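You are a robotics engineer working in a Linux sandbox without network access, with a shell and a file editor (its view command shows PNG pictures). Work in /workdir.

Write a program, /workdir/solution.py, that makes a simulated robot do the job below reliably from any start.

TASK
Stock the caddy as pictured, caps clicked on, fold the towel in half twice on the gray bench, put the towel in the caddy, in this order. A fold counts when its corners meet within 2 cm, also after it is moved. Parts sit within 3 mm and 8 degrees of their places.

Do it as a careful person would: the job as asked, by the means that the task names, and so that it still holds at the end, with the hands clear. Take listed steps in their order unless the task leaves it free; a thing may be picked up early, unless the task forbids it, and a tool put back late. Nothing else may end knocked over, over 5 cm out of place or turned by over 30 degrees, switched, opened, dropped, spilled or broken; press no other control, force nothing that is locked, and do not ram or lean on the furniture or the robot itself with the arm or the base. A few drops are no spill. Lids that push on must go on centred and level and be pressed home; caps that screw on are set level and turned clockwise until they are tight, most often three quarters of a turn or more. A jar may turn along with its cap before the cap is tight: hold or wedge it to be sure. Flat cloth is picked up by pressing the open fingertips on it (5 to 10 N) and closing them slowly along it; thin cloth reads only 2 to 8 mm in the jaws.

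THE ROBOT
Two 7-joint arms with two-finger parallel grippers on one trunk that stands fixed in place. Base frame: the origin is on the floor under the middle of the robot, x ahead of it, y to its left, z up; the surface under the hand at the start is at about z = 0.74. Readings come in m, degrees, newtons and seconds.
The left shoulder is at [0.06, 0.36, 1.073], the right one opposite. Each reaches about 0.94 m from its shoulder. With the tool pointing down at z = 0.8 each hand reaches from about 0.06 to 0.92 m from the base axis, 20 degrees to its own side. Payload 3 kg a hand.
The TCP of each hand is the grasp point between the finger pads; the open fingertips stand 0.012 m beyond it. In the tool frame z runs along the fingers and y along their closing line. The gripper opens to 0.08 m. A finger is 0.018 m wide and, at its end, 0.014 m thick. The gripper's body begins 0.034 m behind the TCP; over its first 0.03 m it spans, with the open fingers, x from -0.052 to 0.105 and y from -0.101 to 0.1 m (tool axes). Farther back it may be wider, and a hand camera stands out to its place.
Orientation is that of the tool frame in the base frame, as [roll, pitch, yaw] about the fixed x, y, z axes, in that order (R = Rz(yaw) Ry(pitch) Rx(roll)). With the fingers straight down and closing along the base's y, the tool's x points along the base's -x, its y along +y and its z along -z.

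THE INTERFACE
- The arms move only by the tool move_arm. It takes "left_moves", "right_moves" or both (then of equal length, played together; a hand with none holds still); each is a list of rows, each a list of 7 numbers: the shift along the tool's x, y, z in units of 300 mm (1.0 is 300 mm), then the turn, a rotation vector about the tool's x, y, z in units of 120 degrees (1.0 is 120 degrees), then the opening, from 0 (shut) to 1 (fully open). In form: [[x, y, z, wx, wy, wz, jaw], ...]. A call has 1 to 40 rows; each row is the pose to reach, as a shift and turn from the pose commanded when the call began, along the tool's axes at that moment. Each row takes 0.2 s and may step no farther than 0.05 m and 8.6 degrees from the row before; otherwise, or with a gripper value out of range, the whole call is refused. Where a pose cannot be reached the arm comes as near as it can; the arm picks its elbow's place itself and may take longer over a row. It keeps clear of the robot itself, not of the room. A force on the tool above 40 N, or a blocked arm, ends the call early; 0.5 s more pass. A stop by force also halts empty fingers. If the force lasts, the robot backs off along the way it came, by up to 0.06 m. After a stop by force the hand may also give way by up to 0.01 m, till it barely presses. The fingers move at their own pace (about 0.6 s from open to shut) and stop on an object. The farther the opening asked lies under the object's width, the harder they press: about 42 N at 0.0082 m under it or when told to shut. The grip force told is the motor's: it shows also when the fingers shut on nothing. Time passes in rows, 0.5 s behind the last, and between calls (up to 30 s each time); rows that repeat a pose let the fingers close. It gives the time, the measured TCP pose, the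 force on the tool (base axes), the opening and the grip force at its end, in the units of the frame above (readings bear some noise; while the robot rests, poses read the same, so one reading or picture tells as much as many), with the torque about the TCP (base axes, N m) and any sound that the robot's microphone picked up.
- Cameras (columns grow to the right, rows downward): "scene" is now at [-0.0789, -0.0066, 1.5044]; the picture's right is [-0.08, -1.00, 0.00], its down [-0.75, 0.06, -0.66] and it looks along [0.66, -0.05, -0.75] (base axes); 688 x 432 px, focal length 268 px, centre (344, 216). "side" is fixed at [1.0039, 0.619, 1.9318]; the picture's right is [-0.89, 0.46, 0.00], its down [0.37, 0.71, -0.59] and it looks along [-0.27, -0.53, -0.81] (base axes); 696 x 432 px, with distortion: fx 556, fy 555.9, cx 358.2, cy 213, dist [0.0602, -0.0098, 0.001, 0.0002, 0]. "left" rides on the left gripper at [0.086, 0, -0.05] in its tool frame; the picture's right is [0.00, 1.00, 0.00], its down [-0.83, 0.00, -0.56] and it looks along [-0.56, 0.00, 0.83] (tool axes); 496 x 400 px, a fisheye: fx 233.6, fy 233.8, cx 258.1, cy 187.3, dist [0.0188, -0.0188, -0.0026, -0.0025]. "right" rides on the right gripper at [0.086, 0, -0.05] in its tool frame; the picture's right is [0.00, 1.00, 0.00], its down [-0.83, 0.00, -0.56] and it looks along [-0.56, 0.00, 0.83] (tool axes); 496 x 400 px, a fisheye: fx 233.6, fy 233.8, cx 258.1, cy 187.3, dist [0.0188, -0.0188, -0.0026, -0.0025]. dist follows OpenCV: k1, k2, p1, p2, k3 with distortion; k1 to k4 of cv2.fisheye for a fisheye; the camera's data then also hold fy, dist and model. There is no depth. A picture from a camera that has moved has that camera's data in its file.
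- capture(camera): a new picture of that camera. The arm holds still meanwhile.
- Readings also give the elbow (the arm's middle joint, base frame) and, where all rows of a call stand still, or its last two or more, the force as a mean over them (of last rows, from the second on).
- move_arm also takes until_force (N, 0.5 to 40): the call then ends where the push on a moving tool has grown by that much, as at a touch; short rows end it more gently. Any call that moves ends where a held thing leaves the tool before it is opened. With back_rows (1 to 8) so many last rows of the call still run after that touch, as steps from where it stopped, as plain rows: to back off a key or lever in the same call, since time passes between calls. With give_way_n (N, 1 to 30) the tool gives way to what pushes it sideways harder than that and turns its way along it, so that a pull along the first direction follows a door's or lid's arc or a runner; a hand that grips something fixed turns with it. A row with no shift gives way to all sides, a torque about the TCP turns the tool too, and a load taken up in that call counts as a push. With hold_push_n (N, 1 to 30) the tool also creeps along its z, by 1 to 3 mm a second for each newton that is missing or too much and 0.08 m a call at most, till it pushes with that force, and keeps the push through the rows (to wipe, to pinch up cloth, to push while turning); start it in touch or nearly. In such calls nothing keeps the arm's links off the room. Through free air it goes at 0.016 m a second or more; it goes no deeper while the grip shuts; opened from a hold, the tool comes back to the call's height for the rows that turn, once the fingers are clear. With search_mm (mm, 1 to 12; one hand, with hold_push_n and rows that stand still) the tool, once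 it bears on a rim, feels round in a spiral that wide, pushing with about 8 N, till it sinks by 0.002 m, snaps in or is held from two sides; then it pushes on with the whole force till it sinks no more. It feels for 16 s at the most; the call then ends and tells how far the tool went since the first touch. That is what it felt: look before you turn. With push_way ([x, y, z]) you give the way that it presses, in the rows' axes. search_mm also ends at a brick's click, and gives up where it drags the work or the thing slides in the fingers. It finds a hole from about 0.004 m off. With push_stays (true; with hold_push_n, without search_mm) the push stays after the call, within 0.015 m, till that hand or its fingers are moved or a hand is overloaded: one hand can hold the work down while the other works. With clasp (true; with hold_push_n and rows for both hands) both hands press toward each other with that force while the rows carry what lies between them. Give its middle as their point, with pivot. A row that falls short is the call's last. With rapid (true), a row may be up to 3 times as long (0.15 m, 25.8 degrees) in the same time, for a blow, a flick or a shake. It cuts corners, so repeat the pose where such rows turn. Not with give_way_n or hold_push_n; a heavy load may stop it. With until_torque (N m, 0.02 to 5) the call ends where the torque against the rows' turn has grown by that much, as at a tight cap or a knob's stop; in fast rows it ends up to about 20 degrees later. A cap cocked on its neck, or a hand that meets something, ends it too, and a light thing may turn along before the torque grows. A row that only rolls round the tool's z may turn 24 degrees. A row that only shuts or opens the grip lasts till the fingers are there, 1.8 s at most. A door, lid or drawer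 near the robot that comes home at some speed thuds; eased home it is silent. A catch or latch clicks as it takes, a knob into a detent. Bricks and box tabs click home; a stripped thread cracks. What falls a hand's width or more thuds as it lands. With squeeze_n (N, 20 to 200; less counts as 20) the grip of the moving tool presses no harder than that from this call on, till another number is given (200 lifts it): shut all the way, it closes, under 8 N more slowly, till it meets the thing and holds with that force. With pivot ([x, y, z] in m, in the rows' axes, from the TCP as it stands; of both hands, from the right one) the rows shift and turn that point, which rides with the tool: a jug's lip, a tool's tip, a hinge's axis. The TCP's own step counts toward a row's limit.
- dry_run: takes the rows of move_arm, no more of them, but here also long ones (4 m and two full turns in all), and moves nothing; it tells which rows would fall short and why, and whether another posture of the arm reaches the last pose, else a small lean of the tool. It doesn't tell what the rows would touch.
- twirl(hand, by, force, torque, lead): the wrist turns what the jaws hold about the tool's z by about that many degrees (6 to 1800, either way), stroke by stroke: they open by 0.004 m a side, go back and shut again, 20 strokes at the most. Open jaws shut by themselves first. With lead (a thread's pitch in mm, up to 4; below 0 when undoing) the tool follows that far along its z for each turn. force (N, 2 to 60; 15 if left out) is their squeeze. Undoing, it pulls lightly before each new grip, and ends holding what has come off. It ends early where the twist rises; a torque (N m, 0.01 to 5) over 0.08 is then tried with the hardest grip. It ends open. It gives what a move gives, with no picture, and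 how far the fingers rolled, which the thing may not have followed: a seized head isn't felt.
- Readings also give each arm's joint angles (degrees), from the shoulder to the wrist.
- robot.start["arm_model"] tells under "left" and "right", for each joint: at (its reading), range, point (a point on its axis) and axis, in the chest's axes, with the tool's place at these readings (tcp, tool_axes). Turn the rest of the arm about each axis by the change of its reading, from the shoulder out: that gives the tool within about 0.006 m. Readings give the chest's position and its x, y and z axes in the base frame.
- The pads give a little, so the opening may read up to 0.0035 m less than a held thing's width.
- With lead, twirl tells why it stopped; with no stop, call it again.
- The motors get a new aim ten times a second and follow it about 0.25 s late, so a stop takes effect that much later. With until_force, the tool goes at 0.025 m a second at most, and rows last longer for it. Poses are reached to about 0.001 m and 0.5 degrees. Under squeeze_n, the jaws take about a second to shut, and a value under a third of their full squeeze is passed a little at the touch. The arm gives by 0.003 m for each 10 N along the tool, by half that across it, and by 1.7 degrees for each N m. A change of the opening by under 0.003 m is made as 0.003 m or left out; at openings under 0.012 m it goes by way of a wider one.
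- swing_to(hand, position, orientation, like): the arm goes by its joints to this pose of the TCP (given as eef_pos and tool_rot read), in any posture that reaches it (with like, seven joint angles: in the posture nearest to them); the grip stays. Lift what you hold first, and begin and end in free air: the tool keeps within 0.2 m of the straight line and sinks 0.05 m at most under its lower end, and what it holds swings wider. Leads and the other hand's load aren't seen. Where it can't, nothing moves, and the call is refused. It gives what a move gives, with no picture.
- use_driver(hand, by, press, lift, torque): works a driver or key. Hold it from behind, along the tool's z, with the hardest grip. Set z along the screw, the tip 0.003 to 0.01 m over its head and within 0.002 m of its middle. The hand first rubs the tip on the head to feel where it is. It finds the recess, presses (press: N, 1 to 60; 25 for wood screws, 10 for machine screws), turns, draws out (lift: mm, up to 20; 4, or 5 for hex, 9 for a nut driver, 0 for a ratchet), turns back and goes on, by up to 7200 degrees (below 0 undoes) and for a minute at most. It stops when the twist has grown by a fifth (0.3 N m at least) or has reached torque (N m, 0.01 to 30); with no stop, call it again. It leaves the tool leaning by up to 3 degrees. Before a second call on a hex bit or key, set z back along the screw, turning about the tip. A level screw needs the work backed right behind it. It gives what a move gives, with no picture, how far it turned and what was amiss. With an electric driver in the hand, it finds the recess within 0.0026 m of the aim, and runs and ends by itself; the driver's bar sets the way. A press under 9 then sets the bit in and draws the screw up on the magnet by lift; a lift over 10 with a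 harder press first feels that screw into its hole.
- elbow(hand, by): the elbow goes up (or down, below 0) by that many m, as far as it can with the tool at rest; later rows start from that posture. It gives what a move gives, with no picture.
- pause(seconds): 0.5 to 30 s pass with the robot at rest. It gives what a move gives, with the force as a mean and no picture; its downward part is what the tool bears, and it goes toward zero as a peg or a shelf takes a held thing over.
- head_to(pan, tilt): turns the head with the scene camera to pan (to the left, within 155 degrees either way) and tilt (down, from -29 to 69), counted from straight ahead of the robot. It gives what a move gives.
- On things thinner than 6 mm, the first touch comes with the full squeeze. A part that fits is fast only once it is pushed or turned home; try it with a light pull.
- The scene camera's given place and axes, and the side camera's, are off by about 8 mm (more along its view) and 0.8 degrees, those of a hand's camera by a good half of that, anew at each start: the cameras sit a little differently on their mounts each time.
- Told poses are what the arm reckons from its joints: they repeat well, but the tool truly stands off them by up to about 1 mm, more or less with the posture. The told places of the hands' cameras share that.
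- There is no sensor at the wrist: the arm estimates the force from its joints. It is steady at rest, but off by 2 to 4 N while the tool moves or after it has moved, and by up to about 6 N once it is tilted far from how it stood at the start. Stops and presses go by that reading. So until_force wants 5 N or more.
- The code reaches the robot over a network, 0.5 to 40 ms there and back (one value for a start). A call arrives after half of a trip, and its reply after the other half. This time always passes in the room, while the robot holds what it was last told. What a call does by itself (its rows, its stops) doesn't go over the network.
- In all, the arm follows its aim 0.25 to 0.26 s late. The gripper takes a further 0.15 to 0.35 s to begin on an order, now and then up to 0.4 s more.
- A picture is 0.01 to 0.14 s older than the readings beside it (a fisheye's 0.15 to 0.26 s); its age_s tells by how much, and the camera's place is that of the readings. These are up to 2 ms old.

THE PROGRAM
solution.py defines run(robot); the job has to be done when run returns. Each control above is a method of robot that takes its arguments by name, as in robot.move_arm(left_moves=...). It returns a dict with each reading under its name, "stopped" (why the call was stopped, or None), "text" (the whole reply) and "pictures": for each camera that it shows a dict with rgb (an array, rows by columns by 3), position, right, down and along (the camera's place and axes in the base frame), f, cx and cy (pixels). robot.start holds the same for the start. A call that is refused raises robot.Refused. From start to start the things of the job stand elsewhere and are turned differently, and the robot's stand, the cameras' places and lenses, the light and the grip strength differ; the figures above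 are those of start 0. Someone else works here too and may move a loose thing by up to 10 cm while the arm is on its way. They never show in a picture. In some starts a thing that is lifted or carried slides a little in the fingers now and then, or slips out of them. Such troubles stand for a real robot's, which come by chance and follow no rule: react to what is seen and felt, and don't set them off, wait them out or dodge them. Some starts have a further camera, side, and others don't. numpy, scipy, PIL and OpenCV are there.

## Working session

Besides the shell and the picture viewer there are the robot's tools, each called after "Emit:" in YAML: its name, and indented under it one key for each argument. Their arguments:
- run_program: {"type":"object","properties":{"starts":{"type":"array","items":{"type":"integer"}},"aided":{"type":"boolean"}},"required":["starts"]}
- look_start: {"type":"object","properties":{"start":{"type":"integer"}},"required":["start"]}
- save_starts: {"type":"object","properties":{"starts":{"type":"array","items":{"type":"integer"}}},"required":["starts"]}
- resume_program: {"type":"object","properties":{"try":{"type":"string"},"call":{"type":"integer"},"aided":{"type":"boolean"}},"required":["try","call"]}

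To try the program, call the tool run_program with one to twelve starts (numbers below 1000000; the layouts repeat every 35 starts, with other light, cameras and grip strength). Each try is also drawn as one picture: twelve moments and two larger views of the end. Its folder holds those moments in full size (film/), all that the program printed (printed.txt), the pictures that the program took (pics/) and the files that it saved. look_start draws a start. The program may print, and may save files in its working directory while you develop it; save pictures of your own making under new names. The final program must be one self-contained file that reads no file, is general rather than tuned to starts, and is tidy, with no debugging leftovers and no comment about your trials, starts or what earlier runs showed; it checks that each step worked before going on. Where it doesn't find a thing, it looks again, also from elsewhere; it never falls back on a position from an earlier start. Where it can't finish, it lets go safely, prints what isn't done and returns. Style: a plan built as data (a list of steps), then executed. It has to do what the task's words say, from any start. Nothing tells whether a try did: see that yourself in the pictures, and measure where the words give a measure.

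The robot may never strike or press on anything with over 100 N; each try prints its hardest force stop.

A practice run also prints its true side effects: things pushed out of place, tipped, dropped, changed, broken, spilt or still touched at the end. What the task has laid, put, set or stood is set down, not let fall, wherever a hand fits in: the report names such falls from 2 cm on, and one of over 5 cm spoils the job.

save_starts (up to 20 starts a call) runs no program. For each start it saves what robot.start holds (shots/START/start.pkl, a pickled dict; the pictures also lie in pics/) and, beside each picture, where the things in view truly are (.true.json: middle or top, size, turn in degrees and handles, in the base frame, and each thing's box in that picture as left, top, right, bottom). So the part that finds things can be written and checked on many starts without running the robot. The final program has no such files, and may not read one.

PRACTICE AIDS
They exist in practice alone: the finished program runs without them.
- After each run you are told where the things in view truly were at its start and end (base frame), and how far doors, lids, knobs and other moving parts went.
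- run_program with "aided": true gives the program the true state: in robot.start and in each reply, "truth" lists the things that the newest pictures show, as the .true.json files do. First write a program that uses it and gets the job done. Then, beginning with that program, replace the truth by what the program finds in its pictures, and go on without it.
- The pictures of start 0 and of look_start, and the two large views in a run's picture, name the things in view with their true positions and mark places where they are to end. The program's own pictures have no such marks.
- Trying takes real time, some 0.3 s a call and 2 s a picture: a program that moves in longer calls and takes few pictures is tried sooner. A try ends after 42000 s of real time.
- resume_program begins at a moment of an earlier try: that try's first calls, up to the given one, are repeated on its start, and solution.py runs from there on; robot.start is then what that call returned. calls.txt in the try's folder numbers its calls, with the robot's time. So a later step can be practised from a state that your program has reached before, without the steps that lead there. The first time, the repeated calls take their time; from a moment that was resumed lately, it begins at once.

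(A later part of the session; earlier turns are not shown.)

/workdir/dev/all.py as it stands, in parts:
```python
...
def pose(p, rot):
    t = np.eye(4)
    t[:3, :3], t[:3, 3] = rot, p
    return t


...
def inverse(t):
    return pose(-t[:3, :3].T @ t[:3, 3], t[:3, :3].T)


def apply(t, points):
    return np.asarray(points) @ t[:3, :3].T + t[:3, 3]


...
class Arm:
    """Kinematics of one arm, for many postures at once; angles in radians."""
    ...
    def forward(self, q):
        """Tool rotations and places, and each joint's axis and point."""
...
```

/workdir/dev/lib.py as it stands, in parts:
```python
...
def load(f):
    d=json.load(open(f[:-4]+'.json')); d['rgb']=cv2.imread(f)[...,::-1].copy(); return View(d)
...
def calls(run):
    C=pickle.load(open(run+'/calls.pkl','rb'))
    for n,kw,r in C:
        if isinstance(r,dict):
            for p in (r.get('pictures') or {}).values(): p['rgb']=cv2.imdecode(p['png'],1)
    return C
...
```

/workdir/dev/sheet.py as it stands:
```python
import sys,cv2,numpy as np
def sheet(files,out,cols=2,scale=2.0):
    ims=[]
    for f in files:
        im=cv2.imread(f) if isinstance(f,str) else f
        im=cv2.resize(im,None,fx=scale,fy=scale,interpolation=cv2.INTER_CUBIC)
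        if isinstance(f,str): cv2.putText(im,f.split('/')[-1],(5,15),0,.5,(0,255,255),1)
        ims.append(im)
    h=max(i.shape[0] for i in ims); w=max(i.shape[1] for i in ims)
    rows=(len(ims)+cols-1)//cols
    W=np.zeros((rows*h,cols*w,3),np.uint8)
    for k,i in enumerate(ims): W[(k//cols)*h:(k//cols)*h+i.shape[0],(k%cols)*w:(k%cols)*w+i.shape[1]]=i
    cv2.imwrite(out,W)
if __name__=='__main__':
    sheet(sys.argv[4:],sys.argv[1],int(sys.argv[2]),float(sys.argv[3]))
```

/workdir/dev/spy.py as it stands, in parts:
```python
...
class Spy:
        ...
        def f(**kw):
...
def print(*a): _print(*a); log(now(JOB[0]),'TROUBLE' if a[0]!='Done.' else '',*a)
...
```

```bash
cd /workdir && ls runs | tail -30; cat dev/tr.py; cat dev/sum.sh; cat dev/replay.py; cat dev/pics.py; cat dev/tw.py; sed -n 1,40p runs/059_start33/log.txt | cut -c1-330
```

```text
054_start21
054_start29
054_start30
054_start7
054_start8
055_start1
055_start18
055_start19
055_start21
055_start22
055_start29
055_start30
055_start32
055_start33
055_start8
056_start22
057_start19
058_start29
059_start0
059_start12
059_start13
059_start22
059_start23
059_start24
059_start25
059_start28
059_start3
059_start33
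059_start34
059_start8
import sys,pickle,numpy as np,glob
np.set_printoptions(precision=4,suppress=True,linewidth=220)
run=glob.glob('/workdir/runs/%s*start%s'%tuple(sys.argv[1].split('/')))[0]
C=pickle.load(open(run+'/calls.pkl','rb')); a,b=map(int,sys.argv[2:4]); name=sys.argv[4] if len(sys.argv)>4 else None
for i,(n,kw,r) in enumerate(C):
    if not a<=i<=b: continue
    if not isinstance(r,dict): print(i,n,r); continue
    hs=[h for h in('left','right') if h+'_moves' in kw]
    o={k:v for k,v in kw.items() if not k.endswith('moves')}
    s=''
    for h in hs: s+=' %s n%d %s %s F%s w%.4f g%.0f'%(h[0],len(kw[h+'_moves']),r[h+'_eef_pos'],r[h+'_tool_rot'],r[h+'_force'],r[h+'_gripper_width'],r[h+'_gripper_force'])
    if n=='capture' and name: s+=' '.join(str((t['centre'],t['yaw'],t['tilt'])) for t in r.get('truth') or [] if name in t['name'] and 'centre' in t and 'yaw' in t)
    print(i,'t%.1f'%r.get('time',0),n if n!='move_arm' else '',o or '',s.replace(', ',','),(r.get('stopped') or '')[:70])
#!/bin/bash
# compact summary of a batch
for d in $(ls -d /workdir/runs/$1* | sort -t t -k3 -n); do
grep -h "TROUBLE\|Error\|limit at\|out of reach\|blocked\|REFUSED" $d/log.txt | sed 's/move_arm //; s/, approached as far as the arm can//; s/(1 is at the shoulder)//; s/the force on the tool passed its //; s/(the readings are from after the stop)//' | cut -c1-130 | head -${2:-6}
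grep -h "^R " $d/log.txt | sed 's/\.0//g; s/, /,/g; s/ grip w[0-9.]* in w[0-9.]*//; s/ \(iron\|held\|open\|swept\|slid\|rel\)\[[^]]*\]//g; s/pinch\[b[-0-9,]* /[/'; done
exec(open('/workdir/dev/lib.py').read())
class Stop(Exception): pass
class Replay:
    class Refused(Exception): pass
    def __init__(s,run,upto):
        s.C=pickle.load(open(glob.glob('/workdir/runs/%s*start%s'%tuple(run.split('/')))[0]+'/calls.pkl','rb')); s.i=0; s.upto=upto; s.start=s.un(s.C[0][2])
    def un(s,r):
        r=dict(r)
        if r.get('pictures'): r['pictures']={k:{**p,'rgb':cv2.imdecode(p['png'],1)} for k,p in r['pictures'].items()}
        return r
    def __getattr__(s,name):
        def f(**kw):
            s.i+=1
            if s.i>s.upto: raise Stop()
            n,k,r=s.C[s.i]
            if n!=name: print('DIVERGED',s.i,n,name); raise Stop()
            if not isinstance(r,dict): raise s.Refused(r)
            return s.un(r)
        return f
def replay(run,upto):
    r=Replay(run,upto); w=Folder(r)
    try: list(itertools.dropwhile(lambda step: carry_out(w,*step),PLAN))
    except Stop: pass
    return w,r
import sys,pickle,glob,cv2
sys.path.insert(0,'/workdir/dev')
from sheet import sheet
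cols,scale=int(sys.argv[1]),float(sys.argv[2]); ims=[]
for a in sys.argv[3:]:
    tag,st,nos=a.split('/'); run=glob.glob('/workdir/runs/%s*start%s'%(tag,st))[0]; C=pickle.load(open(run+'/calls.pkl','rb'))
    if '-' in nos: lo,hi=map(int,nos.split('-')); N=[i for i in range(lo,min(hi+1,len(C))) if C[i][0]=='capture']
    else: N=map(int,nos.split(','))
    for i in N:
        for p in C[i][2]['pictures'].values():
            im=cv2.imdecode(p['png'],1)[...,::-1].copy(); cv2.putText(im,'%s#%d'%(st,i),(3,14),0,.5,(0,255,255),1); ims.append(im)
sheet(ims,'/workdir/dev/a.png',cols,scale)
exec(open('/workdir/dev/lib.py').read())
for a in sys.argv[1:]:
    tag,st=a.split('/'); C=pickle.load(open(glob.glob('/workdir/runs/%s*start%s'%(tag,st))[0]+'/calls.pkl','rb')); last=None; li=0
    for i,(n,kw,r) in enumerate(C):
        if isinstance(r,dict):
            for t in r.get('truth') or []:
                if t['name']=='towel':
                    c=np.array(t['own_corners'])
                    if last is None or abs(c-last).max()>.006: print(a,li,'->',i,str(mm(c)).replace('.0','').replace(' ',''),t['lies_open']); last=c
                    li=i
#31 t33 SURVEY polish bottle e[0.6,0.5,0.0] t90/90±0 | cleaner bottle e[0.2,0.7,0.2] t0/0 y-0±180 | first cap e[-0.0,0.8,-0.3] t0/0 | second cap e[-0.6,1.6,-0.3] t0/0 | red block e[-0.1,0.6,-0.5] t0/0 | blue block e[-0.3,0.6,-0.5] t0/0 | caddy e[-0.6,0.4,0.5] t0/0 | tub e[-1.2,-1.8,0.1] t0/0
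#31 t33 PLAN cleaner bottle left set_down lean 0>0 goal tilt 0 open 22 at [0.0, 0.0, 12.5]
    #37 pick q0.62 d[-0.8,-0.4,-0.1] 0.0° cleaner bottle e[-0.6,0.3,0.2] t0/0 y-0
    #44 grip g0.00 d[-2.6,-0.7,-1.1] 2.3° guess e[-0.2,0.7,-1.0] t0/1 y-0 w 0.0348
#48 t71   let go
#54 t79   around cleaner bottle e[-0.9,-0.7,-0.7] t0/0 y1 ±0
#54 t79 PLAN polish bottle left set_down lean 16>5 goal tilt 90 open 22 at [-5.8, -1.5, -17.5]
    #57 pick q0.86 d[-1.7,1.0,0.2] 0.4° polish bottle e[-1.1,1.5,0.2] t90/90
    #64 grip g-0.03 d[0.8,0.3,-0.4] 1.3° guess e[1.9,-1.0,-0.0] t90/90 w 0.034
#68 t110   let go
#74 t119   around polish bottle e[-0.1,0.2,0.0] t90/90 ±0
#74 t119 PLAN polish bottle left set_down lean 21>75 goal tilt 0 open 12 at [-8.9, -2.4, -1.5]
    #77 pick q0.63 d[0.4,-0.5,-0.0] 0.2° polish bottle e[0.2,-0.3,-0.0] t90/90
  #82 t138 move_arm the left wrist leant on something, up to 23 N | stopped in row 28 (left hand): the arm was blocked
    #84 grip g0.22 d[-3.1,-1.2,0.8] 1.8° guess e[0.4,0.1,0.2] t0/1 y135 w 0.034
  #85 t142 move_arm the left wrist leant on something, up to 23 N | stopped in row 9 (left hand): the arm was blocked
    #87 grip g0.10 d[-2.5,-1.2,0.3] 1.7° guess e[0.4,0.3,0.1] t0/1 y136 w 0.034
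  #88 t146 move_arm the left wrist leant on something, up to 20 N | stopped in row 9 (left hand): the arm was blocked (hand on something outside)
    #90 grip g-0.02 d[-2.6,-1.1,0.3] 1.7° guess e[1.0,0.8,-0.1] t0/1 y136 w 0.034
  #91 t150 move_arm the left wrist leant on something, up to 23 N | stopped in row 9 (left hand): the arm was blocked
    #93 grip g0.11 d[-2.5,-1.0,0.1] 1.6° guess e[0.2,0.5,0.3] t0/1 y136 w 0.034
#93 t151 TROUBLE stock the polish bottle: the polish bottle cannot be carried there
  #96 t161 move_arm stopped in row 5 (left hand): TOUCH; 
#98 t163   let go
#130 t201 SURVEY polish bottle e[-2.3,131.6,0.1] t0/0 y-21±180 | cleaner bottle None±0 | first cap e[0.1,0.8,-0.3] t0/0 | second cap e[-0.5,1.6,-0.3] t0/0 | red block e[0.0,0.6,-0.5] t0/0 | blue block e[-0.2,0.6,-0.5] t0/0 | caddy e[-0.5,0.4,0.8] t0/0 | tub e[-1.0,-1.8,0.1] t0/0
#142 t233   around polish bottle e[-0.3,-1.1,0.1] t0/0 y-0 ±0
#142 t233 PLAN polish bottle right LAST lean 10>10 goal tilt 0 open 22 at [0.0, 0.0, 16.5]
    #145 pick q0.49 d[0.5,1.6,-0.0] 0.1° polish bottle e[0.2,0.5,0.0] t0/0 y-0
    #152 grip g-0.00 d[-1.4,0.2,-0.2] 1.1° guess e[1.0,0.5,0.0] t0/0 y-1 w 0.0344
    #152 follow_caddy q0.95 d[0.5,0.2,-0.1] 0.1° caddy e[0.0,0.6,0.7] t0/0
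    #155 grip g-0.00 d[-1.1,0.2,0.0] 1.2° guess e[0.3,-0.2,0.2] t0/0 y-1 w 0.0344
    #155 insert q0.95 d[0.1,-0.2,0.0] 0.2° caddy e[0.1,0.4,0.8] t0/0
  #157 t260 move_arm stopped in row 12 (right hand): TOUCH; 
#159 t262   let go
    #165 follow_caddy q0.89 d[-0.4,1.2,0.3] 0.4° caddy e[-0.2,1.6,1.0] t0/0
    #165 check_seat q0.54 d[-0.7,-0.2,-0.1] 0.1° polish bottle e[0.1,0.6,-0.5] t0/0 y-1
    LABEL -0.1 true [1.0]
#165 t278 TROUBLE stock the cleaner bottle: the cleaner bottle is not in sight
#198 t318 SURVEY polish bottle e[0.9,0.0,-0.2] t0/0 y-1±0 | cleaner bottle e[-0.3,-0.2,-0.6] t0/0 y-0±180 | first cap e[0.0,0.8,-0.4] t0/0 | second cap e[-0.7,1.6,-0.4] t0/0 | red block e[-0.1,0.6,-0.6] t0/0 | blue block e[-0.3,0.5,-0.6] t0/0 | caddy e[-0.5,0.5,0.6] t0/0 | tub e[-1.2,-1.7,0.1] t0/0
#207 t342   around cleaner bottle e[-0.0,0.2,-0.6] t0/0 y-0 ±0
```

```bash
cd /workdir && python3 dev/tr.py 059/33 74 99; python3 - <<'E'
import pickle
C=pickle.load(open('/workdir/runs/059_start33/calls.pkl','rb'))
for i in (81,82,85): print(C[i][2]['left_joint angles'],C[i][2]['left_elbow'],C[i][2]['right_eef_pos'])
for t in C[0][2]['truth']: print({k:v for k,v in t.items() if k in('name','centre','size','yaw','tilt')})
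E
ls runs/059_start33 runs/059_start33/film
```

```text
74 t0.0 capture {'camera': 'left'}  
75 t124.0    l n11 [0.5863,0.194,0.8599] [-164.6,14.7,163.2] F[1.9,-0.6,-1.9] w0.0480 g0 
76 t125.0 pause {'seconds': 0.5}  
77 t0.0 capture {'camera': 'left'}  
78 t126.0    l n2 [0.5916,0.1832,0.8279] [-164.6,14.7,163.1] F[3.5,-0.2,0.1] w0.0480 g0 
79 t129.1  {'until_force': 9}  l n3 [0.6012,0.1607,0.7663] [-164.5,14.2,163.1] F[2.4,-0.3,-1.0] w0.0480 g0 
80 t130.7  {'squeeze_n': 30}  l n3 [0.6011,0.1618,0.7673] [-164.6,14.7,163.1] F[3.2,-1.3,-0.9] w0.0340 g26 
81 t131.8    l n3 [0.6015,0.1619,0.7868] [-164.6,14.6,163.1] F[2.0,0.1,-3.8] w0.0340 g26 
82 t138.2    l n28 [0.5969,0.1511,0.8184] [180.0,-74.6,60.6] F[1.2,-0.8,-1.9] w0.0340 g27 stopped in row 28 (left hand): the arm was blocked; the commanded pose
83 t139.2 pause {'seconds': 0.5}  
84 t0.0 capture {'camera': 'left'}  
85 t142.1    l n9 [0.5962,0.152,0.8193] [179.2,-74.9,61.1] F[-0.2,0.2,-2.6] w0.0340 g26 stopped in row 9 (left hand): the arm was blocked; the commanded pose 
86 t143.2 pause {'seconds': 0.5}  
87 t0.0 capture {'camera': 'left'}  
88 t146.0    l n9 [0.5962,0.1522,0.8196] [178.1,-75.0,62.2] F[-0.5,-0.3,-3.3] w0.0340 g26 stopped in row 9 (left hand): the arm was blocked (hand on something o
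89 t147.0 pause {'seconds': 0.5}  
90 t0.0 capture {'camera': 'left'}  
91 t149.9    l n9 [0.5962,0.1509,0.8198] [179.1,-74.9,61.1] F[-0.9,-0.4,-2.9] w0.0340 g26 stopped in row 9 (left hand): the arm was blocked; the commanded pose 
92 t150.9 pause {'seconds': 0.5}  
93 t0.0 capture {'camera': 'left'}  
94 t152.6    l n4 [0.5966,0.1516,0.8505] [179.1,-75.0,61.1] F[0.0,0.5,-2.8] w0.0340 g26 
95 t156.5    l n17 [0.4806,-0.141,0.8698] [177.0,-75.1,63.3] F[1.1,-0.4,-2.5] w0.0340 g26 
96 t160.9  {'until_force': 5}  l n6 [0.4805,-0.1412,0.7832] [177.3,-75.1,63.0] F[1.0,0.5,-1.2] w0.0340 g26 stopped in row 5 (left hand): the force on the tool changed by as much
97 t161.8    l n1 [0.4804,-0.1411,0.7831] [177.3,-75.1,63.0] F[1.0,0.5,-2.1] w0.0460 g0 
98 t163.4    l n5 [0.4799,-0.1409,0.8532] [177.4,-75.1,62.9] F[-0.5,-0.5,-2.1] w0.0460 g0 
99 t164.7    l n4 [0.4803,-0.1403,0.9297] [177.5,-75.0,62.8] F[0.5,-0.2,-1.8] w0.0460 g0 
[31.9, 32.2, -9.7, 122.8, 66.1, 20.4, -56.4] [0.269, 0.246, 1.297] [0.3803, -0.4999, 1.05]
[68.6, 49.7, -32.1, 108.9, -54.5, 64.7, -35.7] [0.2049, 0.11, 1.224] [0.3801, -0.4999, 1.05]
[68.9, 49.6, -32.4, 109.3, -54.8, 64.4, -35.3] [0.2039, 0.1089, 1.2248] [0.38, -0.4999, 1.0501]
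{'name': 'polish bottle', 'centre': [0.624, 0.256, 0.758], 'size': [0.036, 0.036, 0.087], 'yaw': -86.0, 'tilt': 90}
{'name': 'cleaner bottle', 'centre': [0.551, 0.19, 0.795], 'size': [0.036, 0.036, 0.087], 'yaw': -6.0, 'tilt': 0}
{'name': 'red buffing block', 'centre': [0.392, 0.281, 0.782], 'size': [0.04, 0.025, 0.06], 'yaw': 66.0, 'tilt': 0}
{'name': 'blue buffing block', 'centre': [0.459, 0.187, 0.782], 'size': [0.04, 0.025, 0.06], 'yaw': 35.0, 'tilt': 0}
{'name': 'black bottle cap', 'centre': [0.323, 0.325, 0.76], 'size': [0.026, 0.026, 0.016], 'yaw': -134.0, 'tilt': 0}
{'name': 'black bottle cap', 'centre': [0.503, 0.253, 0.76], 'size': [0.026, 0.026, 0.016], 'yaw': 178.0, 'tilt': 0}
{'name': 'towel', 'centre': [0.467, -0.07, 0.741]}
{'name': 'gray bench', 'size': [1.2, 0.79], 'yaw': 90.0}
{'name': 'caddy', 'size': [0.224, 0.236], 'yaw': -90.0}
{'name': 'towel tub', 'centre': [0.56, 0.431, 0.77], 'size': [0.14, 0.22, 0.06], 'yaw': -92.0, 'tilt': 0}
{'name': 'care goods board', 'centre': [0.429, 0.254, 0.746], 'size': [0.16, 0.24, 0.012], 'yaw': -87.0, 'tilt': 0}
{'name': 'caddy', 'centre': [0.452, -0.4, 0.752], 'size': [0.24, 0.31, 0.024], 'yaw': -90.0, 'tilt': 0}
{'name': 'care kit leaflet', 'centre': [0.79, -0.052, 0.873], 'size': [0.42, 0.193, 0.265], 'yaw': -79.0, 'tilt': 0}
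runs/059_start33:
calls.pkl
calls.txt
film
film.png
log.txt
pics
printed.txt
solution.py

runs/059_start33/film:
00_0s.png
01_27s.png
02_91s.png
03_132s.png
04_187s.png
05_305s.png
06_434s.png
07_661s.png
08_687s.png
09_716s.png
10_782s.png
11_836s.png
```

```bash
cd /workdir && cat dev/lib.py; python3 - <<'E'
exec(open('/workdir/dev/lib.py').read())
C=pickle.load(open('/workdir/runs/059_start33/calls.pkl','rb'))
for i in range(48,135):
    r=C[i][2]
    for t in r.get('truth') or []:
        if t['name']=='cleaner bottle': cb=t; 
    if i in (54,84,130): print(i,cb['centre'],cb['tilt'])
r=C[82][2]; T=pose(r['left_eef_pos'],Rotation.from_euler('xyz',r['left_tool_rot'],degrees=True).as_matrix())
top=np.array(cb['centre'])+.0435*Z
print(apply(inverse(T),top))
arm=Arm(C[0][2],'left'); f=arm.forward(np.radians([r['left_joint angles']])); print(apply(inverse(T),f[3][0])); print(f[2][0]@T[:3,:3]); print(f[3][0])
E
```

```text
import sys,json,glob,pickle,os,time
sys.path.insert(0,'/workdir/dev')
exec(compile(''.join(open(f).read() for f in sorted(glob.glob('/workdir/src/*.py'))),'/workdir/dev/all.py','exec'))
open('/workdir/dev/all.py','w').write(''.join(open(f).read() for f in sorted(glob.glob('/workdir/src/*.py'))))
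from sheet import sheet
np.set_printoptions(precision=4,suppress=True,linewidth=200)
def mm(v): return np.round(np.array(v)*1000,1).tolist()
def load(f):
    d=json.load(open(f[:-4]+'.json')); d['rgb']=cv2.imread(f)[...,::-1].copy(); return View(d)
def top(v,c,u,z,half=(.2,.2),res=.001):
    "rectified: picture up = u"
    e=np.cross(u,Z); a=np.arange(half[0],-half[0],-res); b=np.arange(-half[1],half[1],res)
    P=at_height(c,z)+a[:,None,None]*u+b[None,:,None]*e
    return v.sample(P)[...,::-1].copy()
def runs(*tags): return [r for t in tags for r in sorted(glob.glob('/workdir/runs/%s*'%t),key=lambda r:int(r.split('start')[-1]))]
def calls(run):
    C=pickle.load(open(run+'/calls.pkl','rb'))
    for n,kw,r in C:
        if isinstance(r,dict):
            for p in (r.get('pictures') or {}).values(): p['rgb']=cv2.imdecode(p['png'],1)
    return C
def views(run):
    "all hand views of a run (with .no, .truth) and the calls"
    C=calls(run); out=[]; last=C[0][2]
    for i,(n,kw,r) in enumerate(C):
        if not isinstance(r,dict): continue
        if 'left_eef_pos' in r: last=r
        if n=='capture' and kw['camera'] in HANDS:
            h=kw['camera']
            T=pose(last[h+'_eef_pos'],Rotation.from_euler('xyz',last[h+'_tool_rot'],degrees=True).as_matrix())
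            v=View(r['pictures'][h],h,T,last[h+'_gripper_width']); v.no=i; v.truth=r.get('truth'); out.append(v)
    return out,C
def truths(C):
    seen={}
    for n,kw,r in C:
        if isinstance(r,dict):
            for t in r.get('truth') or []:
                if 'centre' in t: seen.setdefault((t['name'],tuple(np.round(t['centre'],2)) if 'cap' in t['name'] else 0),t)
    return list(seen.values())
def draw(v,fits,scale=2):
    im=cv2.resize((v.rgb[...,::-1]*255).astype(np.uint8),None,fx=scale,fy=scale,interpolation=cv2.INTER_CUBIC)
    for shape,T in fits:
        p,d,o=shape.rim(T,v.eye)
        for a,b in zip(v.project(p-d/2),v.project(p+d/2)): cv2.line(im,tuple((((a+.5)*scale-.5)*8).astype(int).tolist()),tuple((((b+.5)*scale-.5)*8).astype(int).tolist()),(255,0,255),1,cv2.LINE_AA,3)
    return im
NAMES={'polish bottle':(BOTTLE,'yellow'),'cleaner bottle':(BOTTLE,'green'),'red buffing block':(BLOCK,'red'),'blue buffing block':(BLOCK,'blue'),'black bottle cap':(CAP,'black')}
def loose_cases():
    cases=pickle.load(open('/workdir/dev/loose.pkl','rb'))
    for c in cases:
        V=[]
        for d in c['V']: v=View.__new__(View); v.__dict__.update(d); v.rgb=v.rgb.astype(np.float32); V.append(v)
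        c['V']=V
    return cases
def cap_cases(kind):
    for i,c in enumerate(pickle.load(open('/workdir/dev/caps.pkl','rb'))):
        if c['kind']!=kind: continue
        V=[]
        for d in c['V']: v=View.__new__(View); v.__dict__.update(d); v.maps={}; v.rgb=cv2.imdecode(d['rgb'],1).astype(np.float32)/255; V.append(v)
        c['V']=V; c['i']=i; yield c
def cap_true(t): return pose(t['centre'],turn(Z,t['yaw']-90)@turn(Y,t['tilt']))
class R: pass
def lookout(c):
    r=R(); r.start=c['start']; j=Lookout(r); S=j.scene
    S.middle=at_height(c['tw']['centre'],BENCH); S.towel.place=pose(c['tw']['centre'],UPRIGHT); S.board.place=pose(c['bd']['centre'],turn(Z,c['bd']['yaw']+90)); return j
54 [0.481, 0.0, 0.784] 0
84 [0.482, 0.0, 0.784] 0
130 [0.483, -0.001, 0.784] 0
[-0.0413 -0.0246 -0.1841]
[[ 0.2237 -0.5705 -0.1462]
 [ 0.2237 -0.5705 -0.1462]
 [ 0.3804 -0.3837 -0.3472]
 [ 0.3304 -0.3209 -0.3279]
 [ 0.0713 -0.0517 -0.2068]
 [ 0.0713 -0.0517 -0.2068]
 [ 0.0001 -0.0003 -0.0996]]
[[-0.9641  0.      0.2656]
 [ 0.2058  0.6318  0.7473]
 [-0.4956 -0.5911  0.6363]
 [ 0.6228  0.2687  0.7348]
 [ 0.7333 -0.528  -0.4283]
 [ 0.5838  0.8119 -0.0015]
 [-0.0018 -0.0005 -1.    ]]
[[0.0599 0.3601 1.0729]
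 [0.0599 0.3601 1.0729]
 [0.1479 0.1358 1.2773]
 [0.2052 0.1097 1.224 ]
 [0.4633 0.0193 0.9421]
 [0.4633 0.0193 0.9421]
 [0.5495 0.0676 0.8449]]
```

View /workdir/runs/059_start33/film/03_132s.png

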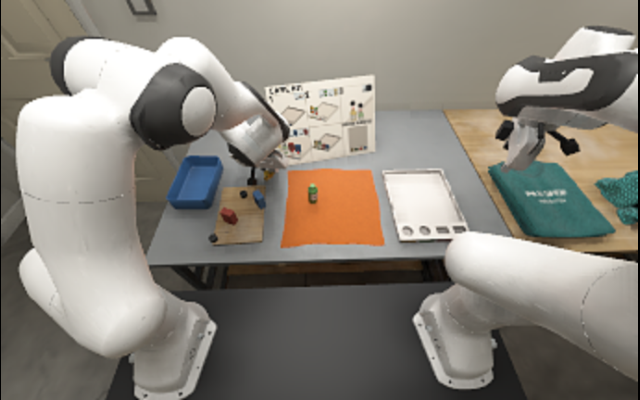

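```bash
cd /workdir && python3 dev/tr.py 059/8 408 424 | cut -c1-220; python3 dev/tr.py 059/13 438 450 | cut -c1-220; grep -h "^R " runs/059_start8/log.txt runs/059_start13/log.txt; grep -n "#41[0-9]\|#42[0-9]" runs/059_start8/log.txt | cut -c1-300
```

```text
408 t721.4 pause {'seconds': 0.5}  
409 t0.0 capture {'camera': 'right'}  
410 t725.3    r n16 [0.4522,-0.2119,0.9611] [-179.7,-21.9,-44.8] F[1.5,-0.3,-1.2] w0.0800 g0 
411 t726.3 pause {'seconds': 0.5}  
412 t0.0 capture {'camera': 'right'}  
413 t729.5    r n13 [0.4812,-0.3415,0.8205] [179.7,-0.1,-89.8] F[2.3,0.2,-0.8] w0.0800 g0 
414 t730.5 pause {'seconds': 0.5}  
415 t0.0 capture {'camera': 'right'}  
416 t731.7    r n3 [0.4813,-0.3413,0.7757] [-179.8,0.2,-89.8] F[1.2,1.9,0.8] w0.0800 g0 
417 t735.0  {'until_force': 5}  r n17 [0.4817,-0.3412,0.7521] [-179.9,0.2,-89.8] F[0.6,-1.1,-0.2] w0.0800 g0 stopped in row 14 (right hand): the force on the tool changed by as mu
418 t738.3  {'hold_push_n': 5, 'squeeze_n': 200}  r n15 [0.4819,-0.3412,0.7519] [179.9,0.0,-89.7] F[0.4,1.2,0.2] w0.0116 g0 stopped in row 11 (right hand): the force on the tool passed its limit
419 t739.3  {'hold_push_n': 5}  r n4 [0.4818,-0.341,0.7519] [179.9,0.0,-89.7] F[0.1,0.2,-1.2] w0.0028 g5 stopped in row 3 (right hand): the force on the tool passed its limit 
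420 t744.8    r n25 [0.5214,-0.5795,0.7724] [-180.0,15.2,-69.9] F[0.4,0.8,0.2] w0.0028 g5 
421 t746.9    r n4 [0.5219,-0.58,0.7721] [179.9,15.2,-69.8] F[0.5,1.4,-1.1] w0.0604 g0 
422 t748.7    r n6 [0.521,-0.58,0.8598] [-179.9,-0.4,-69.6] F[1.4,-0.7,-2.6] w0.0604 g0 
423 t751.9    r n13 [0.5098,-0.4714,0.9612] [179.9,-22.0,-135.2] F[-0.5,1.3,-0.7] w0.0800 g0 
424 t752.9 pause {'seconds': 0.5}  
438 t793.1 pause {'seconds': 0.5}  
439 t0.0 capture {'camera': 'right'}  
440 t796.3    r n13 [0.4766,-0.3018,0.8204] [-180.0,-0.1,-89.9] F[0.6,0.6,0.1] w0.0800 g0 
441 t797.4 pause {'seconds': 0.5}  
442 t0.0 capture {'camera': 'right'}  
443 t798.6    r n3 [0.4764,-0.301,0.7742] [-180.0,-0.1,-89.9] F[-0.7,-0.4,0.2] w0.0800 g0 
444 t801.9  {'until_force': 5}  r n17 [0.4766,-0.3014,0.7521] [-180.0,-0.1,-89.9] F[-1.3,1.0,0.6] w0.0800 g0 stopped in row 14 (right hand): the force on the tool changed by as mu
445 t810.5  {'hold_push_n': 5, 'squeeze_n': 200}  r n15 [0.4767,-0.3012,0.7521] [-180.0,0.0,-89.9] F[-0.6,-1.3,1.3] w0.0121 g0 stopped in row 11 (right hand): the force on the tool passed its limit
446 t812.6  {'hold_push_n': 5}  r n4 [0.4766,-0.3011,0.7521] [-180.0,0.0,-89.9] F[-2.3,-1.7,7.3] w0.0022 g34 
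447 t818.0    r n24 [0.5207,-0.5292,0.7707] [179.9,15.0,-69.8] F[1.0,0.2,1.5] w0.0022 g34 
448 t820.1    r n4 [0.5208,-0.5291,0.7706] [179.9,15.0,-69.9] F[0.2,-0.1,1.1] w0.0601 g0 
449 t821.8    r n6 [0.5209,-0.5281,0.8599] [-179.9,-0.1,-70.0] F[-0.6,-0.2,-0.2] w0.0601 g0 
450 t825.1    r n13 [0.5087,-0.4219,0.9621] [-179.9,-22.0,-134.9] F[-1.1,-2.1,0.6] w0.0800 g0 
R 8 strip[10.0, 40.0]@25 f1[-10,-0 -9,2] pinch[b5,5 w11.6,6.6] held[b-4,6 w11.0,3.2] open[b-4,6 5,3 -9,-2 -10,1 z19,5 M24] swept[b-4,6 1,3 -9,-2 -10,1 z14,5 M17] iron[1,3 -9,-2 -10,1 z14,5 M17] iron[-2,4 -8,-2 -10,1 z11,4 M13] flap[-2,4 -8,-2 -10,1 z11,4 M13] slid[-1,3 -8,-2 -10,1 z10,4 M12] grip w2.8 in w2.8 rel[1,-1 -1,-8 -3,-2 z5,3 M8] END[4,-2 1,-10 -5,-2 z10,4 M13]
R 13 strip[-10.0, 80.0]@35 f1[-9,-3 -9,-1] pinch[b11,-3 w3.4,3.1] held[b14,-1 w3.1,3.1] open[b15,-0 -22,5 -28,11 -10,0 z11,0 M31] swept[b15,-0 -22,6 -28,11 -10,0 z10,1 M31] iron[-23,5 -29,9 -10,-1 z9,1 M31] iron[-24,5 -29,9 -10,-1 z8,1 M31] flap[-24,5 -29,9 -10,-1 z7,0 M31] slid[-24,4 -29,8 -10,-1 z6,0 M30] grip w2.2 in w2.2 rel[-9,-3 -15,-3 -3,-6 z34,30 M35] END[-19,4 -23,3 -4,-6 z6,3 M23]
96:#412 t726   towel [168.4, 171.5, 159.7, 164.0] misfit 12 dir -134 -0,1
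97:  #417 t735 move_arm stopped in row 14 (right hand): TOUCH; 
98:  #418 t738 move_arm stopped in row 11 (right hand): the force on the tool passed its limit at 40 N (the readings are from after the stop)
99:  #419 t739 move_arm stopped in row 3 (right hand): the force on the tool passed its limit at 40 N (the readings are from after the stop)
100:#428 t758   towel [165.9, 172.2, 156.3, 165.4] misfit 16 dir -121 2,9
```

```bash
cd /workdir && python3 - <<'E'
import pickle,glob
for run in sorted(glob.glob('/workdir/runs/05[4-9]_*')):
    try: C=pickle.load(open(run+'/calls.pkl','rb'))
    except Exception: continue
    for i,(n,kw,r) in enumerate(C):
        if isinstance(r,dict) and r.get('stopped') and 'limit' in r['stopped']:
            print(run[-11:],i,[k for k in kw],[l for l in r['text'].split('\n') if 'stop' in l][-2:])
E
cat runs/059_start8/printed.txt | head; ls runs/059_start8
```

```text
054_start21 119 ['right_moves', 'until_force'] ['stops so far: 1, the hardest at 62 N', 'stopped in row 5 (right hand): the force on the tool passed its limit at 62 N (the readings are from after the stop); the commanded pose is now the measured one']
054_start21 121 ['right_moves', 'until_force'] ['stops so far: 2, the hardest at 62 N', 'stopped in row 5 (right hand): the force on the tool passed its limit at 40 N (the readings are from after the stop); the commanded pose is now the measured one']
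054_start21 123 ['right_moves', 'until_force'] ['stops so far: 3, the hardest at 62 N', 'stopped in row 5 (right hand): the force on the tool passed its limit at 47 N (the readings are from after the stop); the commanded pose is now the measured one']
054_start21 129 ['right_moves', 'until_force'] ['stops so far: 4, the hardest at 62 N', 'stopped in row 5 (right hand): the force on the tool passed its limit at 40 N (the readings are from after the stop); the commanded pose is now the measured one']
054_start21 247 ['right_moves', 'hold_push_n', 'push_way'] ['stops so far: 5, the hardest at 62 N', 'stopped in row 7 (right hand): the force on the tool passed its limit at 46 N (the readings are from after the stop); the commanded pose is now the measured one']
/054_start7 346 ['right_moves', 'hold_push_n', 'squeeze_n'] ['stops so far: 1, the hardest at 44 N', 'stopped in row 11 (right hand): the force on the tool passed its limit at 44 N (the readings are from after the stop); the commanded pose is now the measured one']
055_start21 333 ['right_moves', 'hold_push_n', 'squeeze_n'] ['stops so far: 1, the hardest at 40 N', 'stopped in row 9 (right hand): the force on the tool passed its limit at 40 N (the readings are from after the stop); the commanded pose is now the measured one']
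/055_start8 414 ['right_moves', 'hold_push_n', 'squeeze_n'] ['stops so far: 1, the hardest at 40 N', 'stopped in row 4 (right hand): the force on the tool passed its limit at 40 N (the readings are from after the stop); the commanded pose is now the measured one']
059_start13 445 ['right_moves', 'hold_push_n', 'squeeze_n'] ['stops so far: 1, the hardest at 40 N', 'stopped in row 11 (right hand): the force on the tool passed its limit at 40 N (the readings are from after the stop); the commanded pose is now the measured one']
/059_start8 418 ['right_moves', 'hold_push_n', 'squeeze_n'] ['stops so far: 1, the hardest at 40 N', 'stopped in row 11 (right hand): the force on the tool passed its limit at 40 N (the readings are from after the stop); the commanded pose is now the measured one']
/059_start8 419 ['right_moves', 'hold_push_n'] ['stops so far: 2, the hardest at 40 N', 'stopped in row 3 (right hand): the force on the tool passed its limit at 40 N (the readings are from after the stop); the commanded pose is now the measured one']
cap the cleaner bottle: the second cap is not in the grip
Done.
calls.pkl
calls.txt
film
film.png
log.txt
pics
printed.txt
solution.py
```

```bash
cd /workdir && grep -h "^R " runs/05[4-9]*/log.txt | sed 's/ iron\[[^]]*\]//g; s/ slid\[[^]]*\]//g; s/ grip w[0-9.]* in w[0-9.]*//; s/ rel\[[^]]*\]//; s/ swept\[[^]]*\]//; s/\.0\b//g; s/, /,/g' | cut -c1-260; grep -n "towel \[" runs/059_start13/log.txt
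```

```text
R 1 strip[-30,0]@15 f1[-9,3 -11,5] pinch[b-0,1 w7.2,3.4] held[b-3,2 w6.7,3] open[b-2,4 91,-19 -4,-1 -8,6 z6,20 M102] END[2,-4 -10,-8 -8,2 z9,15 M20]
R 18
R 19 strip[-30,60]@15 f1[-7,2 -9,7] pinch[b4,2 w7,3.8] held[b-7,-1 w4.7,3.6] open[b-7,1 15,2 3,-0 -9,6 z26,26 M35] flap[-5,4 -11,2 -8,6 z12,4 M14]
R 21 strip[-20,0]@10 f1[-8,1 -11,4] pinch[b4,3 w11,3.2] held[b-6,4 w10.1,3.2] open[b-6,3 2,3 -3,1 -10,4 z22,21 M24] flap[-6,5 -14,3 -10,4 z11,4 M15]
R 29 strip[-70,20]@30 f1[-6,-1 -8,4] pinch[b2,4 w7,4.2] held[b-5,5 w4.8,3.8] open[b-6,5 10,-2 4,-8 -8,4 z23,20 M29] flap[-3,-2 -6,-6 -9,3 z12,4 M13]
R 30 strip[-40,20]@20 f1[-8,1 -8,5] pinch[b3,-2 w6.4,3.7] held[b-4,-3 w4.8,3.7] open[b-4,-3 65,-2 3,7 -8,5 z10,23 M73] flap[4,19 -8,5 -9,2 z16,19 M27]
R 7 strip[-30,60]@15 f1[-10,-2 -9,-1] pinch[b6,4 w8.5,4.4] held[b-4,1 w3.7,3.7] open[b-4,2 7,-5 3,-13 -10,-2 z23,23 M28] flap[-6,-6 -9,-11 -9,-1 z11,5 M14] END[2,-10 -1,-16 -3,-3 z12,5 M17]
R 8 strip[-10,60]@10 f1[-10,2 -12,3] pinch[b6,1 w8,4.2] held[b-6,-1 w5.6,3.6] open[b-5,1 4,2 -8,-4 -11,3 z18,6 M22] END[6,-5 -5,-10 -11,-0 z13,5 M21]
R 1 strip[-30,20]@15 f1[-9,3 -10,3] pinch[b5,2 w7.3,3.2] held[b-3,3 w6.3,3.2] open[b-2,4 17,3 1,1 -10,5 z24,16 M35] flap[-6,4 -5,5 -9,4 z14,12 M16] END[1,-2 -3,-3 -8,-1 z14,13 M15]
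R 18 strip[-10,80]@10 f1[-9,-2 -9,5] pinch[b5,4 w7.5,3.2] held[b-6,1 w3,3] open[b-5,1 11,-0 3,-6 -8,5 z27,28 M33] flap[-9,1 -13,-3 -8,4 z11,4 M14] END[-3,-2 -5,-6 -4,-1 z11,4 M12]
R 19
R 21 strip[-20,0]@10 f1[-9,1 -11,3] pinch[b6,3 w8.6,3.2] held[b-2,-0 w6.7,3.2] open[b-2,4 6,3 -8,5 -11,3 z18,6 M23] flap[-5,2 -10,3 -11,1 z12,6 M13] END[0,0 -7,1 -10,-1 z14,6 M16]
R 22 strip[0,20]@15 f1[-9,-1 -9,5] pinch[b2,3 w11.2,3.7] flap[46,-2 37,-7 -9,5 z12,4 M56] END[57,-13 44,-16 -4,-2 z11,3 M63]
R 29
R 30 strip[-40,20]@20 f1[-7,-2 -9,3] pinch[b1,0 w7.6,10.8] held[b6,4 w4.8,3.7] open[b7,5 11,-3 -13,-10 -7,5 z20,3 M30] flap[1,-4 -14,-11 -7,4 z11,3 M18] END[4,-9 -14,-16 -9,-1 z11,3 M21]
R 32 strip[0,80]@15 f1[-8,-0 -10,3] pinch[b8,6 w10.4,4.6] held[b-3,3 w9.7,3.9] open[b-2,5 1,0 -1,-9 -10,4 z16,21 M26] flap[-4,-1 -11,-8 -10,3 z11,6 M15] END[0,-1 -6,-10 -7,-1 z11,5 M13]
R 33
R 8 strip[-10,60]@10 f1[-11,-1 -11,-1] pinch[b5,3 w3.2,4.8] held[b-2,4 w3.2,4] open[b-2,4 8,-5 -2,-12 -11,-1 z26,25 M32] flap[-11,-4 -16,-10 -11,-1 z11,3 M19] END[-2,-11 -8,-18 -7,-5 z12,3 M20]
R 22 right hand would fall short: row 11,12,13,14,16 (row 11: the arm would meet the robot's body; short by 0.029 m and 1 degrees; another posture of the arm reaches the last pose)
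R 19 strip[-20,60]@10 f1[-8,5 -12,5] pinch[b3,2 w7.9,3.8] held[b-5,2 w6.7,3.8] open[b-5,2 7,11 -10,11 -11,5 z22,4 M28] flap[-4,9 -11,10 -11,4 z13,4 M17] END[3,2 -8,3 -10,-1 z13,5 M17]
R 29 strip[-50,0]@20 f1[-8,-1 -10,7] pinch[b2,3 w8.3,3.8] held[b-6,-0 w8,3.8] open[b-7,2 17,9 3,6 -9,6 z23,21 M34] flap[2,9 -7,7 -9,6 z11,4 M14] END[8,-4 -6,-6 -8,-0 z12,4 M20]
R 0 strip[-40,20]@20 f1[-7,-1 -7,3] pinch[b4,4 w9.4,4.6] held[b-6,3 w9,3.8] open[b-5,3 11,-0 3,-8 -7,3 z19,17 M25] flap[3,0 -1,-7 -7,2 z12,11 M14] END[12,-7 7,-18 -2,-2 z11,9 M21]
R 12 strip[10,60]@10 f1[-10,2 -11,5] pinch[b6,3 w10.7,5.7] held[b-4,2 w10.5,3.2] open[b-4,3 4,11 -11,8 -11,5 z17,3 M22] flap[-5,10 -11,7 -11,4 z10,3 M15] END[3,2 -7,1 -10,0 z11,3 M17]
R 13 strip[-10,80]@35 f1[-9,-3 -9,-1] pinch[b11,-3 w3.4,3.1] held[b14,-1 w3.1,3.1] open[b15,-0 -22,5 -28,11 -10,0 z11,0 M31] flap[-24,5 -29,9 -10,-1 z7,0 M31] END[-19,4 -23,3 -4,-6 z6,3 M23]
R 22 strip[10,100]@20 f1[-8,2 -9,4] pinch[b5,3 w11,6.3] held[b-5,4 w10,3.7] open[b-5,4 18,9 7,4 -9,4 z22,18 M35] flap[2,9 -2,8 -10,4 z12,13 M17] END[7,2 1,-0 -9,-1 z12,15 M19]
R 23 strip[-50,100]@25 f1[-8,1 -11,6] pinch[b2,2 w8.8,3.2] held[b-3,3 w4.6,3.2] open[b-3,3 9,8 -3,4 -9,7 z22,19 M28] flap[-6,7 -12,4 -10,5 z13,5 M16] END[2,-1 -9,-2 -8,1 z13,5 M15]
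R 24 strip[20,80]@15 f1[-9,-2 -8,3] pinch[b4,4 w9.4,3.9] held[b-6,2 w9,3.5] open[b-5,3 15,3 1,0 -9,3 z24,25 M33] flap[-9,-3 -12,-1 -9,2 z14,3 M17] END[-3,-4 -6,-6 -6,-2 z14,4 M15]
R 25 strip[-20,80]@20 f1[-9,-2 -8,2] pinch[b5,3 w4.2,3.8] held[b-1,3 w3.8,3.8] open[b-1,3 18,4 -8,-7 -8,1 z21,3 M33] flap[-4,2 -8,-7 -8,1 z10,3 M12] END[2,4 -2,-8 -4,-2 z10,3 M14]
R 28 strip[0,80]@10 f1[-9,2 -10,0] pinch[b5,2 w4.5,3.7] held[b-4,-2 w4.3,3.5] open[b-4,-1 2,4 -1,-3 -9,1 z19,19 M22] flap[-9,1 -12,-4 -10,-1 z13,4 M16] END[-3,3 -5,-4 -7,-2 z12,4 M13]
R 3 strip[-70,80]@20 f1[-7,-0 -9,5] pinch[b3,-1 w9.5,4.6] held[b-5,-4 w9.1,3.8] open[b-5,-2 5,9 1,5 -9,4 z20,21 M24] flap[-3,11 -11,9 -8,5 z9,5 M15] END[4,5 -7,2 -7,-1 z10,5 M15]
R 33 strip[-40,20]@20 f1[-8,2 -9,5] pinch[b2,3 w7.6,3.2] held[b-3,-0 w6.4,3.2] open[b-3,2 5,7 -8,10 -9,5 z20,10 M23] flap[-3,7 -9,9 -10,5 z14,9 M16] END[3,6 -8,6 -9,0 z12,9 M17]
R 34 strip[-60,100]@25 f1[-8,3 -11,6] pinch[b4,1 w11,3.7] held[b-9,-3 w9.9,3.5] open[b-8,-0 4,13 -12,12 -10,5 z20,4 M24] flap[-2,13 -10,13 -9,6 z12,4 M18] END[7,6 -8,7 -8,-1 z14,4 M20]
R 8 strip[10,40]@25 f1[-10,-0 -9,2] pinch[b5,5 w11.6,6.6] held[b-4,6 w11,3.2] open[b-4,6 5,3 -9,-2 -10,1 z19,5 M24] flap[-2,4 -8,-2 -10,1 z11,4 M13] END[4,-2 1,-10 -5,-2 z10,4 M13]
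92:#364 t607   towel [339.1, 341.3, 340.4, 342.1] misfit 11 dir -1 0,1 -2,2 -1,-0 -0,1
97:#394 t683   towel [348.2, 171.2, 346.6, 165.0] misfit 11 dir 38 -1,2 4,3
100:#415 t732   towel [171.7, 164.4, 158.9, 155.1] misfit 18 dir 41 -0,3
103:#439 t793   towel [172.7, 175.6, 165.3, 157.5] misfit 14 dir -135 1,4
106:#455 t831   towel [172.5, 178.0, 171.2, 158.4] misfit 11 dir -117 -0,24
108:#466 t854   towel [168.7, 179.4, 172.1, 159.2] misfit 11 dir -91 -2,1
```

```bash
cd /workdir && python3 dev/tr.py 059/13 384 412 | cut -c1-250
```

```text
384 t663.0    l n15 [0.3797,0.5005,1.0489] [179.9,0.3,120.1] F[0.4,-0.2,-1.2] w0.0797 g0 
385 t667.1    r n17 [0.3769,-0.501,1.0502] [-179.8,0.1,-120.2] F[-1.3,0.5,0.9] w0.0800 g0 
386 swing_to it found no way there; nothing moved
387 t672.3 swing_to {'hand': 'right', 'position': [0.38, -0.5, 1.05], 'like': [-23.669511628792147, -34.67030758123538, -0.0002162990494390699, 154.99151937886305, -0.004756113200778424, 59.67655076734318, -83.64442582388172], 'orientation': [-180.0,
388 t673.0    r n1 [0.3792,-0.4999,1.0507] [180.0,-0.1,-120.1] F[-0.1,-0.3,0.8] w0.0800 g0 
389 t677.1    r n17 [0.4872,-0.0019,0.9619] [179.9,-22.0,-134.8] F[-1.0,-0.9,1.1] w0.0800 g0 
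390 t678.1 pause {'seconds': 0.5}  
391 t0.0 capture {'camera': 'right'}  
392 t682.0    r n16 [0.4318,-0.0011,0.9619] [-179.7,-22.2,-45.3] F[-0.6,-2.1,0.5] w0.0800 g0 
393 t683.0 pause {'seconds': 0.5}  
394 t0.0 capture {'camera': 'right'}  
395 t687.3    r n17 [0.3819,-0.5009,1.0496] [179.7,0.0,-119.7] F[-0.3,-1.5,-1.5] w0.0800 g0 
396 t691.6    l n17 [0.4908,0.1305,0.8989] [-176.9,18.0,126.9] F[-0.4,0.7,-1.1] w0.0577 g0 r n17 [0.6145,-0.0243,0.8996] [177.0,-0.2,-53.6] F[-1.3,-0.3,0.0] w0.0580 g0 
397 t692.7 pause {'seconds': 0.5}  
398 t0.0 capture {'camera': 'right'}  
399 t694.8    l n7 [0.5451,0.1094,0.769] [-176.9,18.0,126.9] F[0.7,0.9,-0.1] w0.0577 g0 r n7 [0.6082,0.0349,0.7694] [177.1,-0.2,-53.6] F[-0.7,-1.0,1.0] w0.0580 g0 
400 t697.2  {'until_force': 5}  l n14 [0.5448,0.1092,0.7566] [-176.9,18.0,126.9] F[-0.1,0.4,2.1] w0.0577 g0 stopped in row 9 (left hand): the force on the tool changed by as much
401 t700.0  {'until_force': 5}  r n15 [0.6089,0.0347,0.7543] [176.9,0.1,-53.6] F[-0.9,-1.1,1.1] w0.0580 g0 stopped in row 11 (right hand): the force on the tool changed by as mu
402 t703.7  {'hold_push_n': 10, 'squeeze_n': 200}  l n15 [0.5255,0.0906,0.7558] [-177.4,18.3,126.6] F[2.5,0.5,10.2] w0.0034 g34 r n15 [0.587,0.0203,0.7538] [177.0,0.1,-53.4] F[-2.0,0.0,13.9] w0.0031 g34 
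403 t709.3    l n25 [0.3252,-0.0627,0.7694] [170.4,17.8,125.3] F[3.2,-3.4,0.7] w0.0031 g34 r n25 [0.3878,-0.136,0.7674] [-170.5,0.2,-53.5] F[-3.9,3.1,1.2] w0.0031 g34 
404 t711.2    l n7 [0.3061,-0.0767,0.7713] [179.6,17.6,126.2] F[0.6,1.3,0.4] w0.0505 g0 r n7 [0.3703,-0.1511,0.7722] [-179.6,-0.2,-53.7] F[1.4,-0.2,0.5] w0.0502 g0 
405 t713.2    l n7 [0.2659,-0.106,0.7741] [-179.7,18.2,126.9] F[2.2,0.8,-0.8] w0.0505 g0 r n7 [0.33,-0.18,0.7638] [-179.9,0.2,-53.7] F[-0.3,-0.6,-0.6] w0.0502 g0 
406 t715.7    l n10 [0.3933,0.0487,0.9003] [180.0,18.1,126.1] F[1.3,-0.6,-2.0] w0.0505 g0 r n10 [0.5171,-0.1033,0.8994] [179.6,-0.1,-53.3] F[0.0,-1.3,0.4] w0.0502 g0 
407 t719.7    l n14 [0.3781,0.4999,1.0504] [-179.9,-0.1,120.4] F[0.6,-1.5,1.6] w0.0800 g0 
408 t721.0 swing_to {'hand': 'left', 'position': [0.38, 0.5, 1.05], 'like': [-23.60277846184944, -34.59655572845433, 7.436875645990337e-06, 154.94959346576513, 0.00030084422621084794, 59.639521105000355, -83.6219915531725], 'orientation': [180.0, 0.0
409 t721.8    l n1 [0.3797,0.5006,1.0506] [-180.0,-0.1,120.4] F[0.8,0.1,-1.4] w0.0800 g0 
410 t725.6    r n14 [0.4041,-0.0328,0.961] [-180.0,-21.9,-135.2] F[0.8,-0.2,0.4] w0.0800 g0 
411 t726.6 pause {'seconds': 0.5}  
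412 t0.0 capture {'camera': 'right'}  
```

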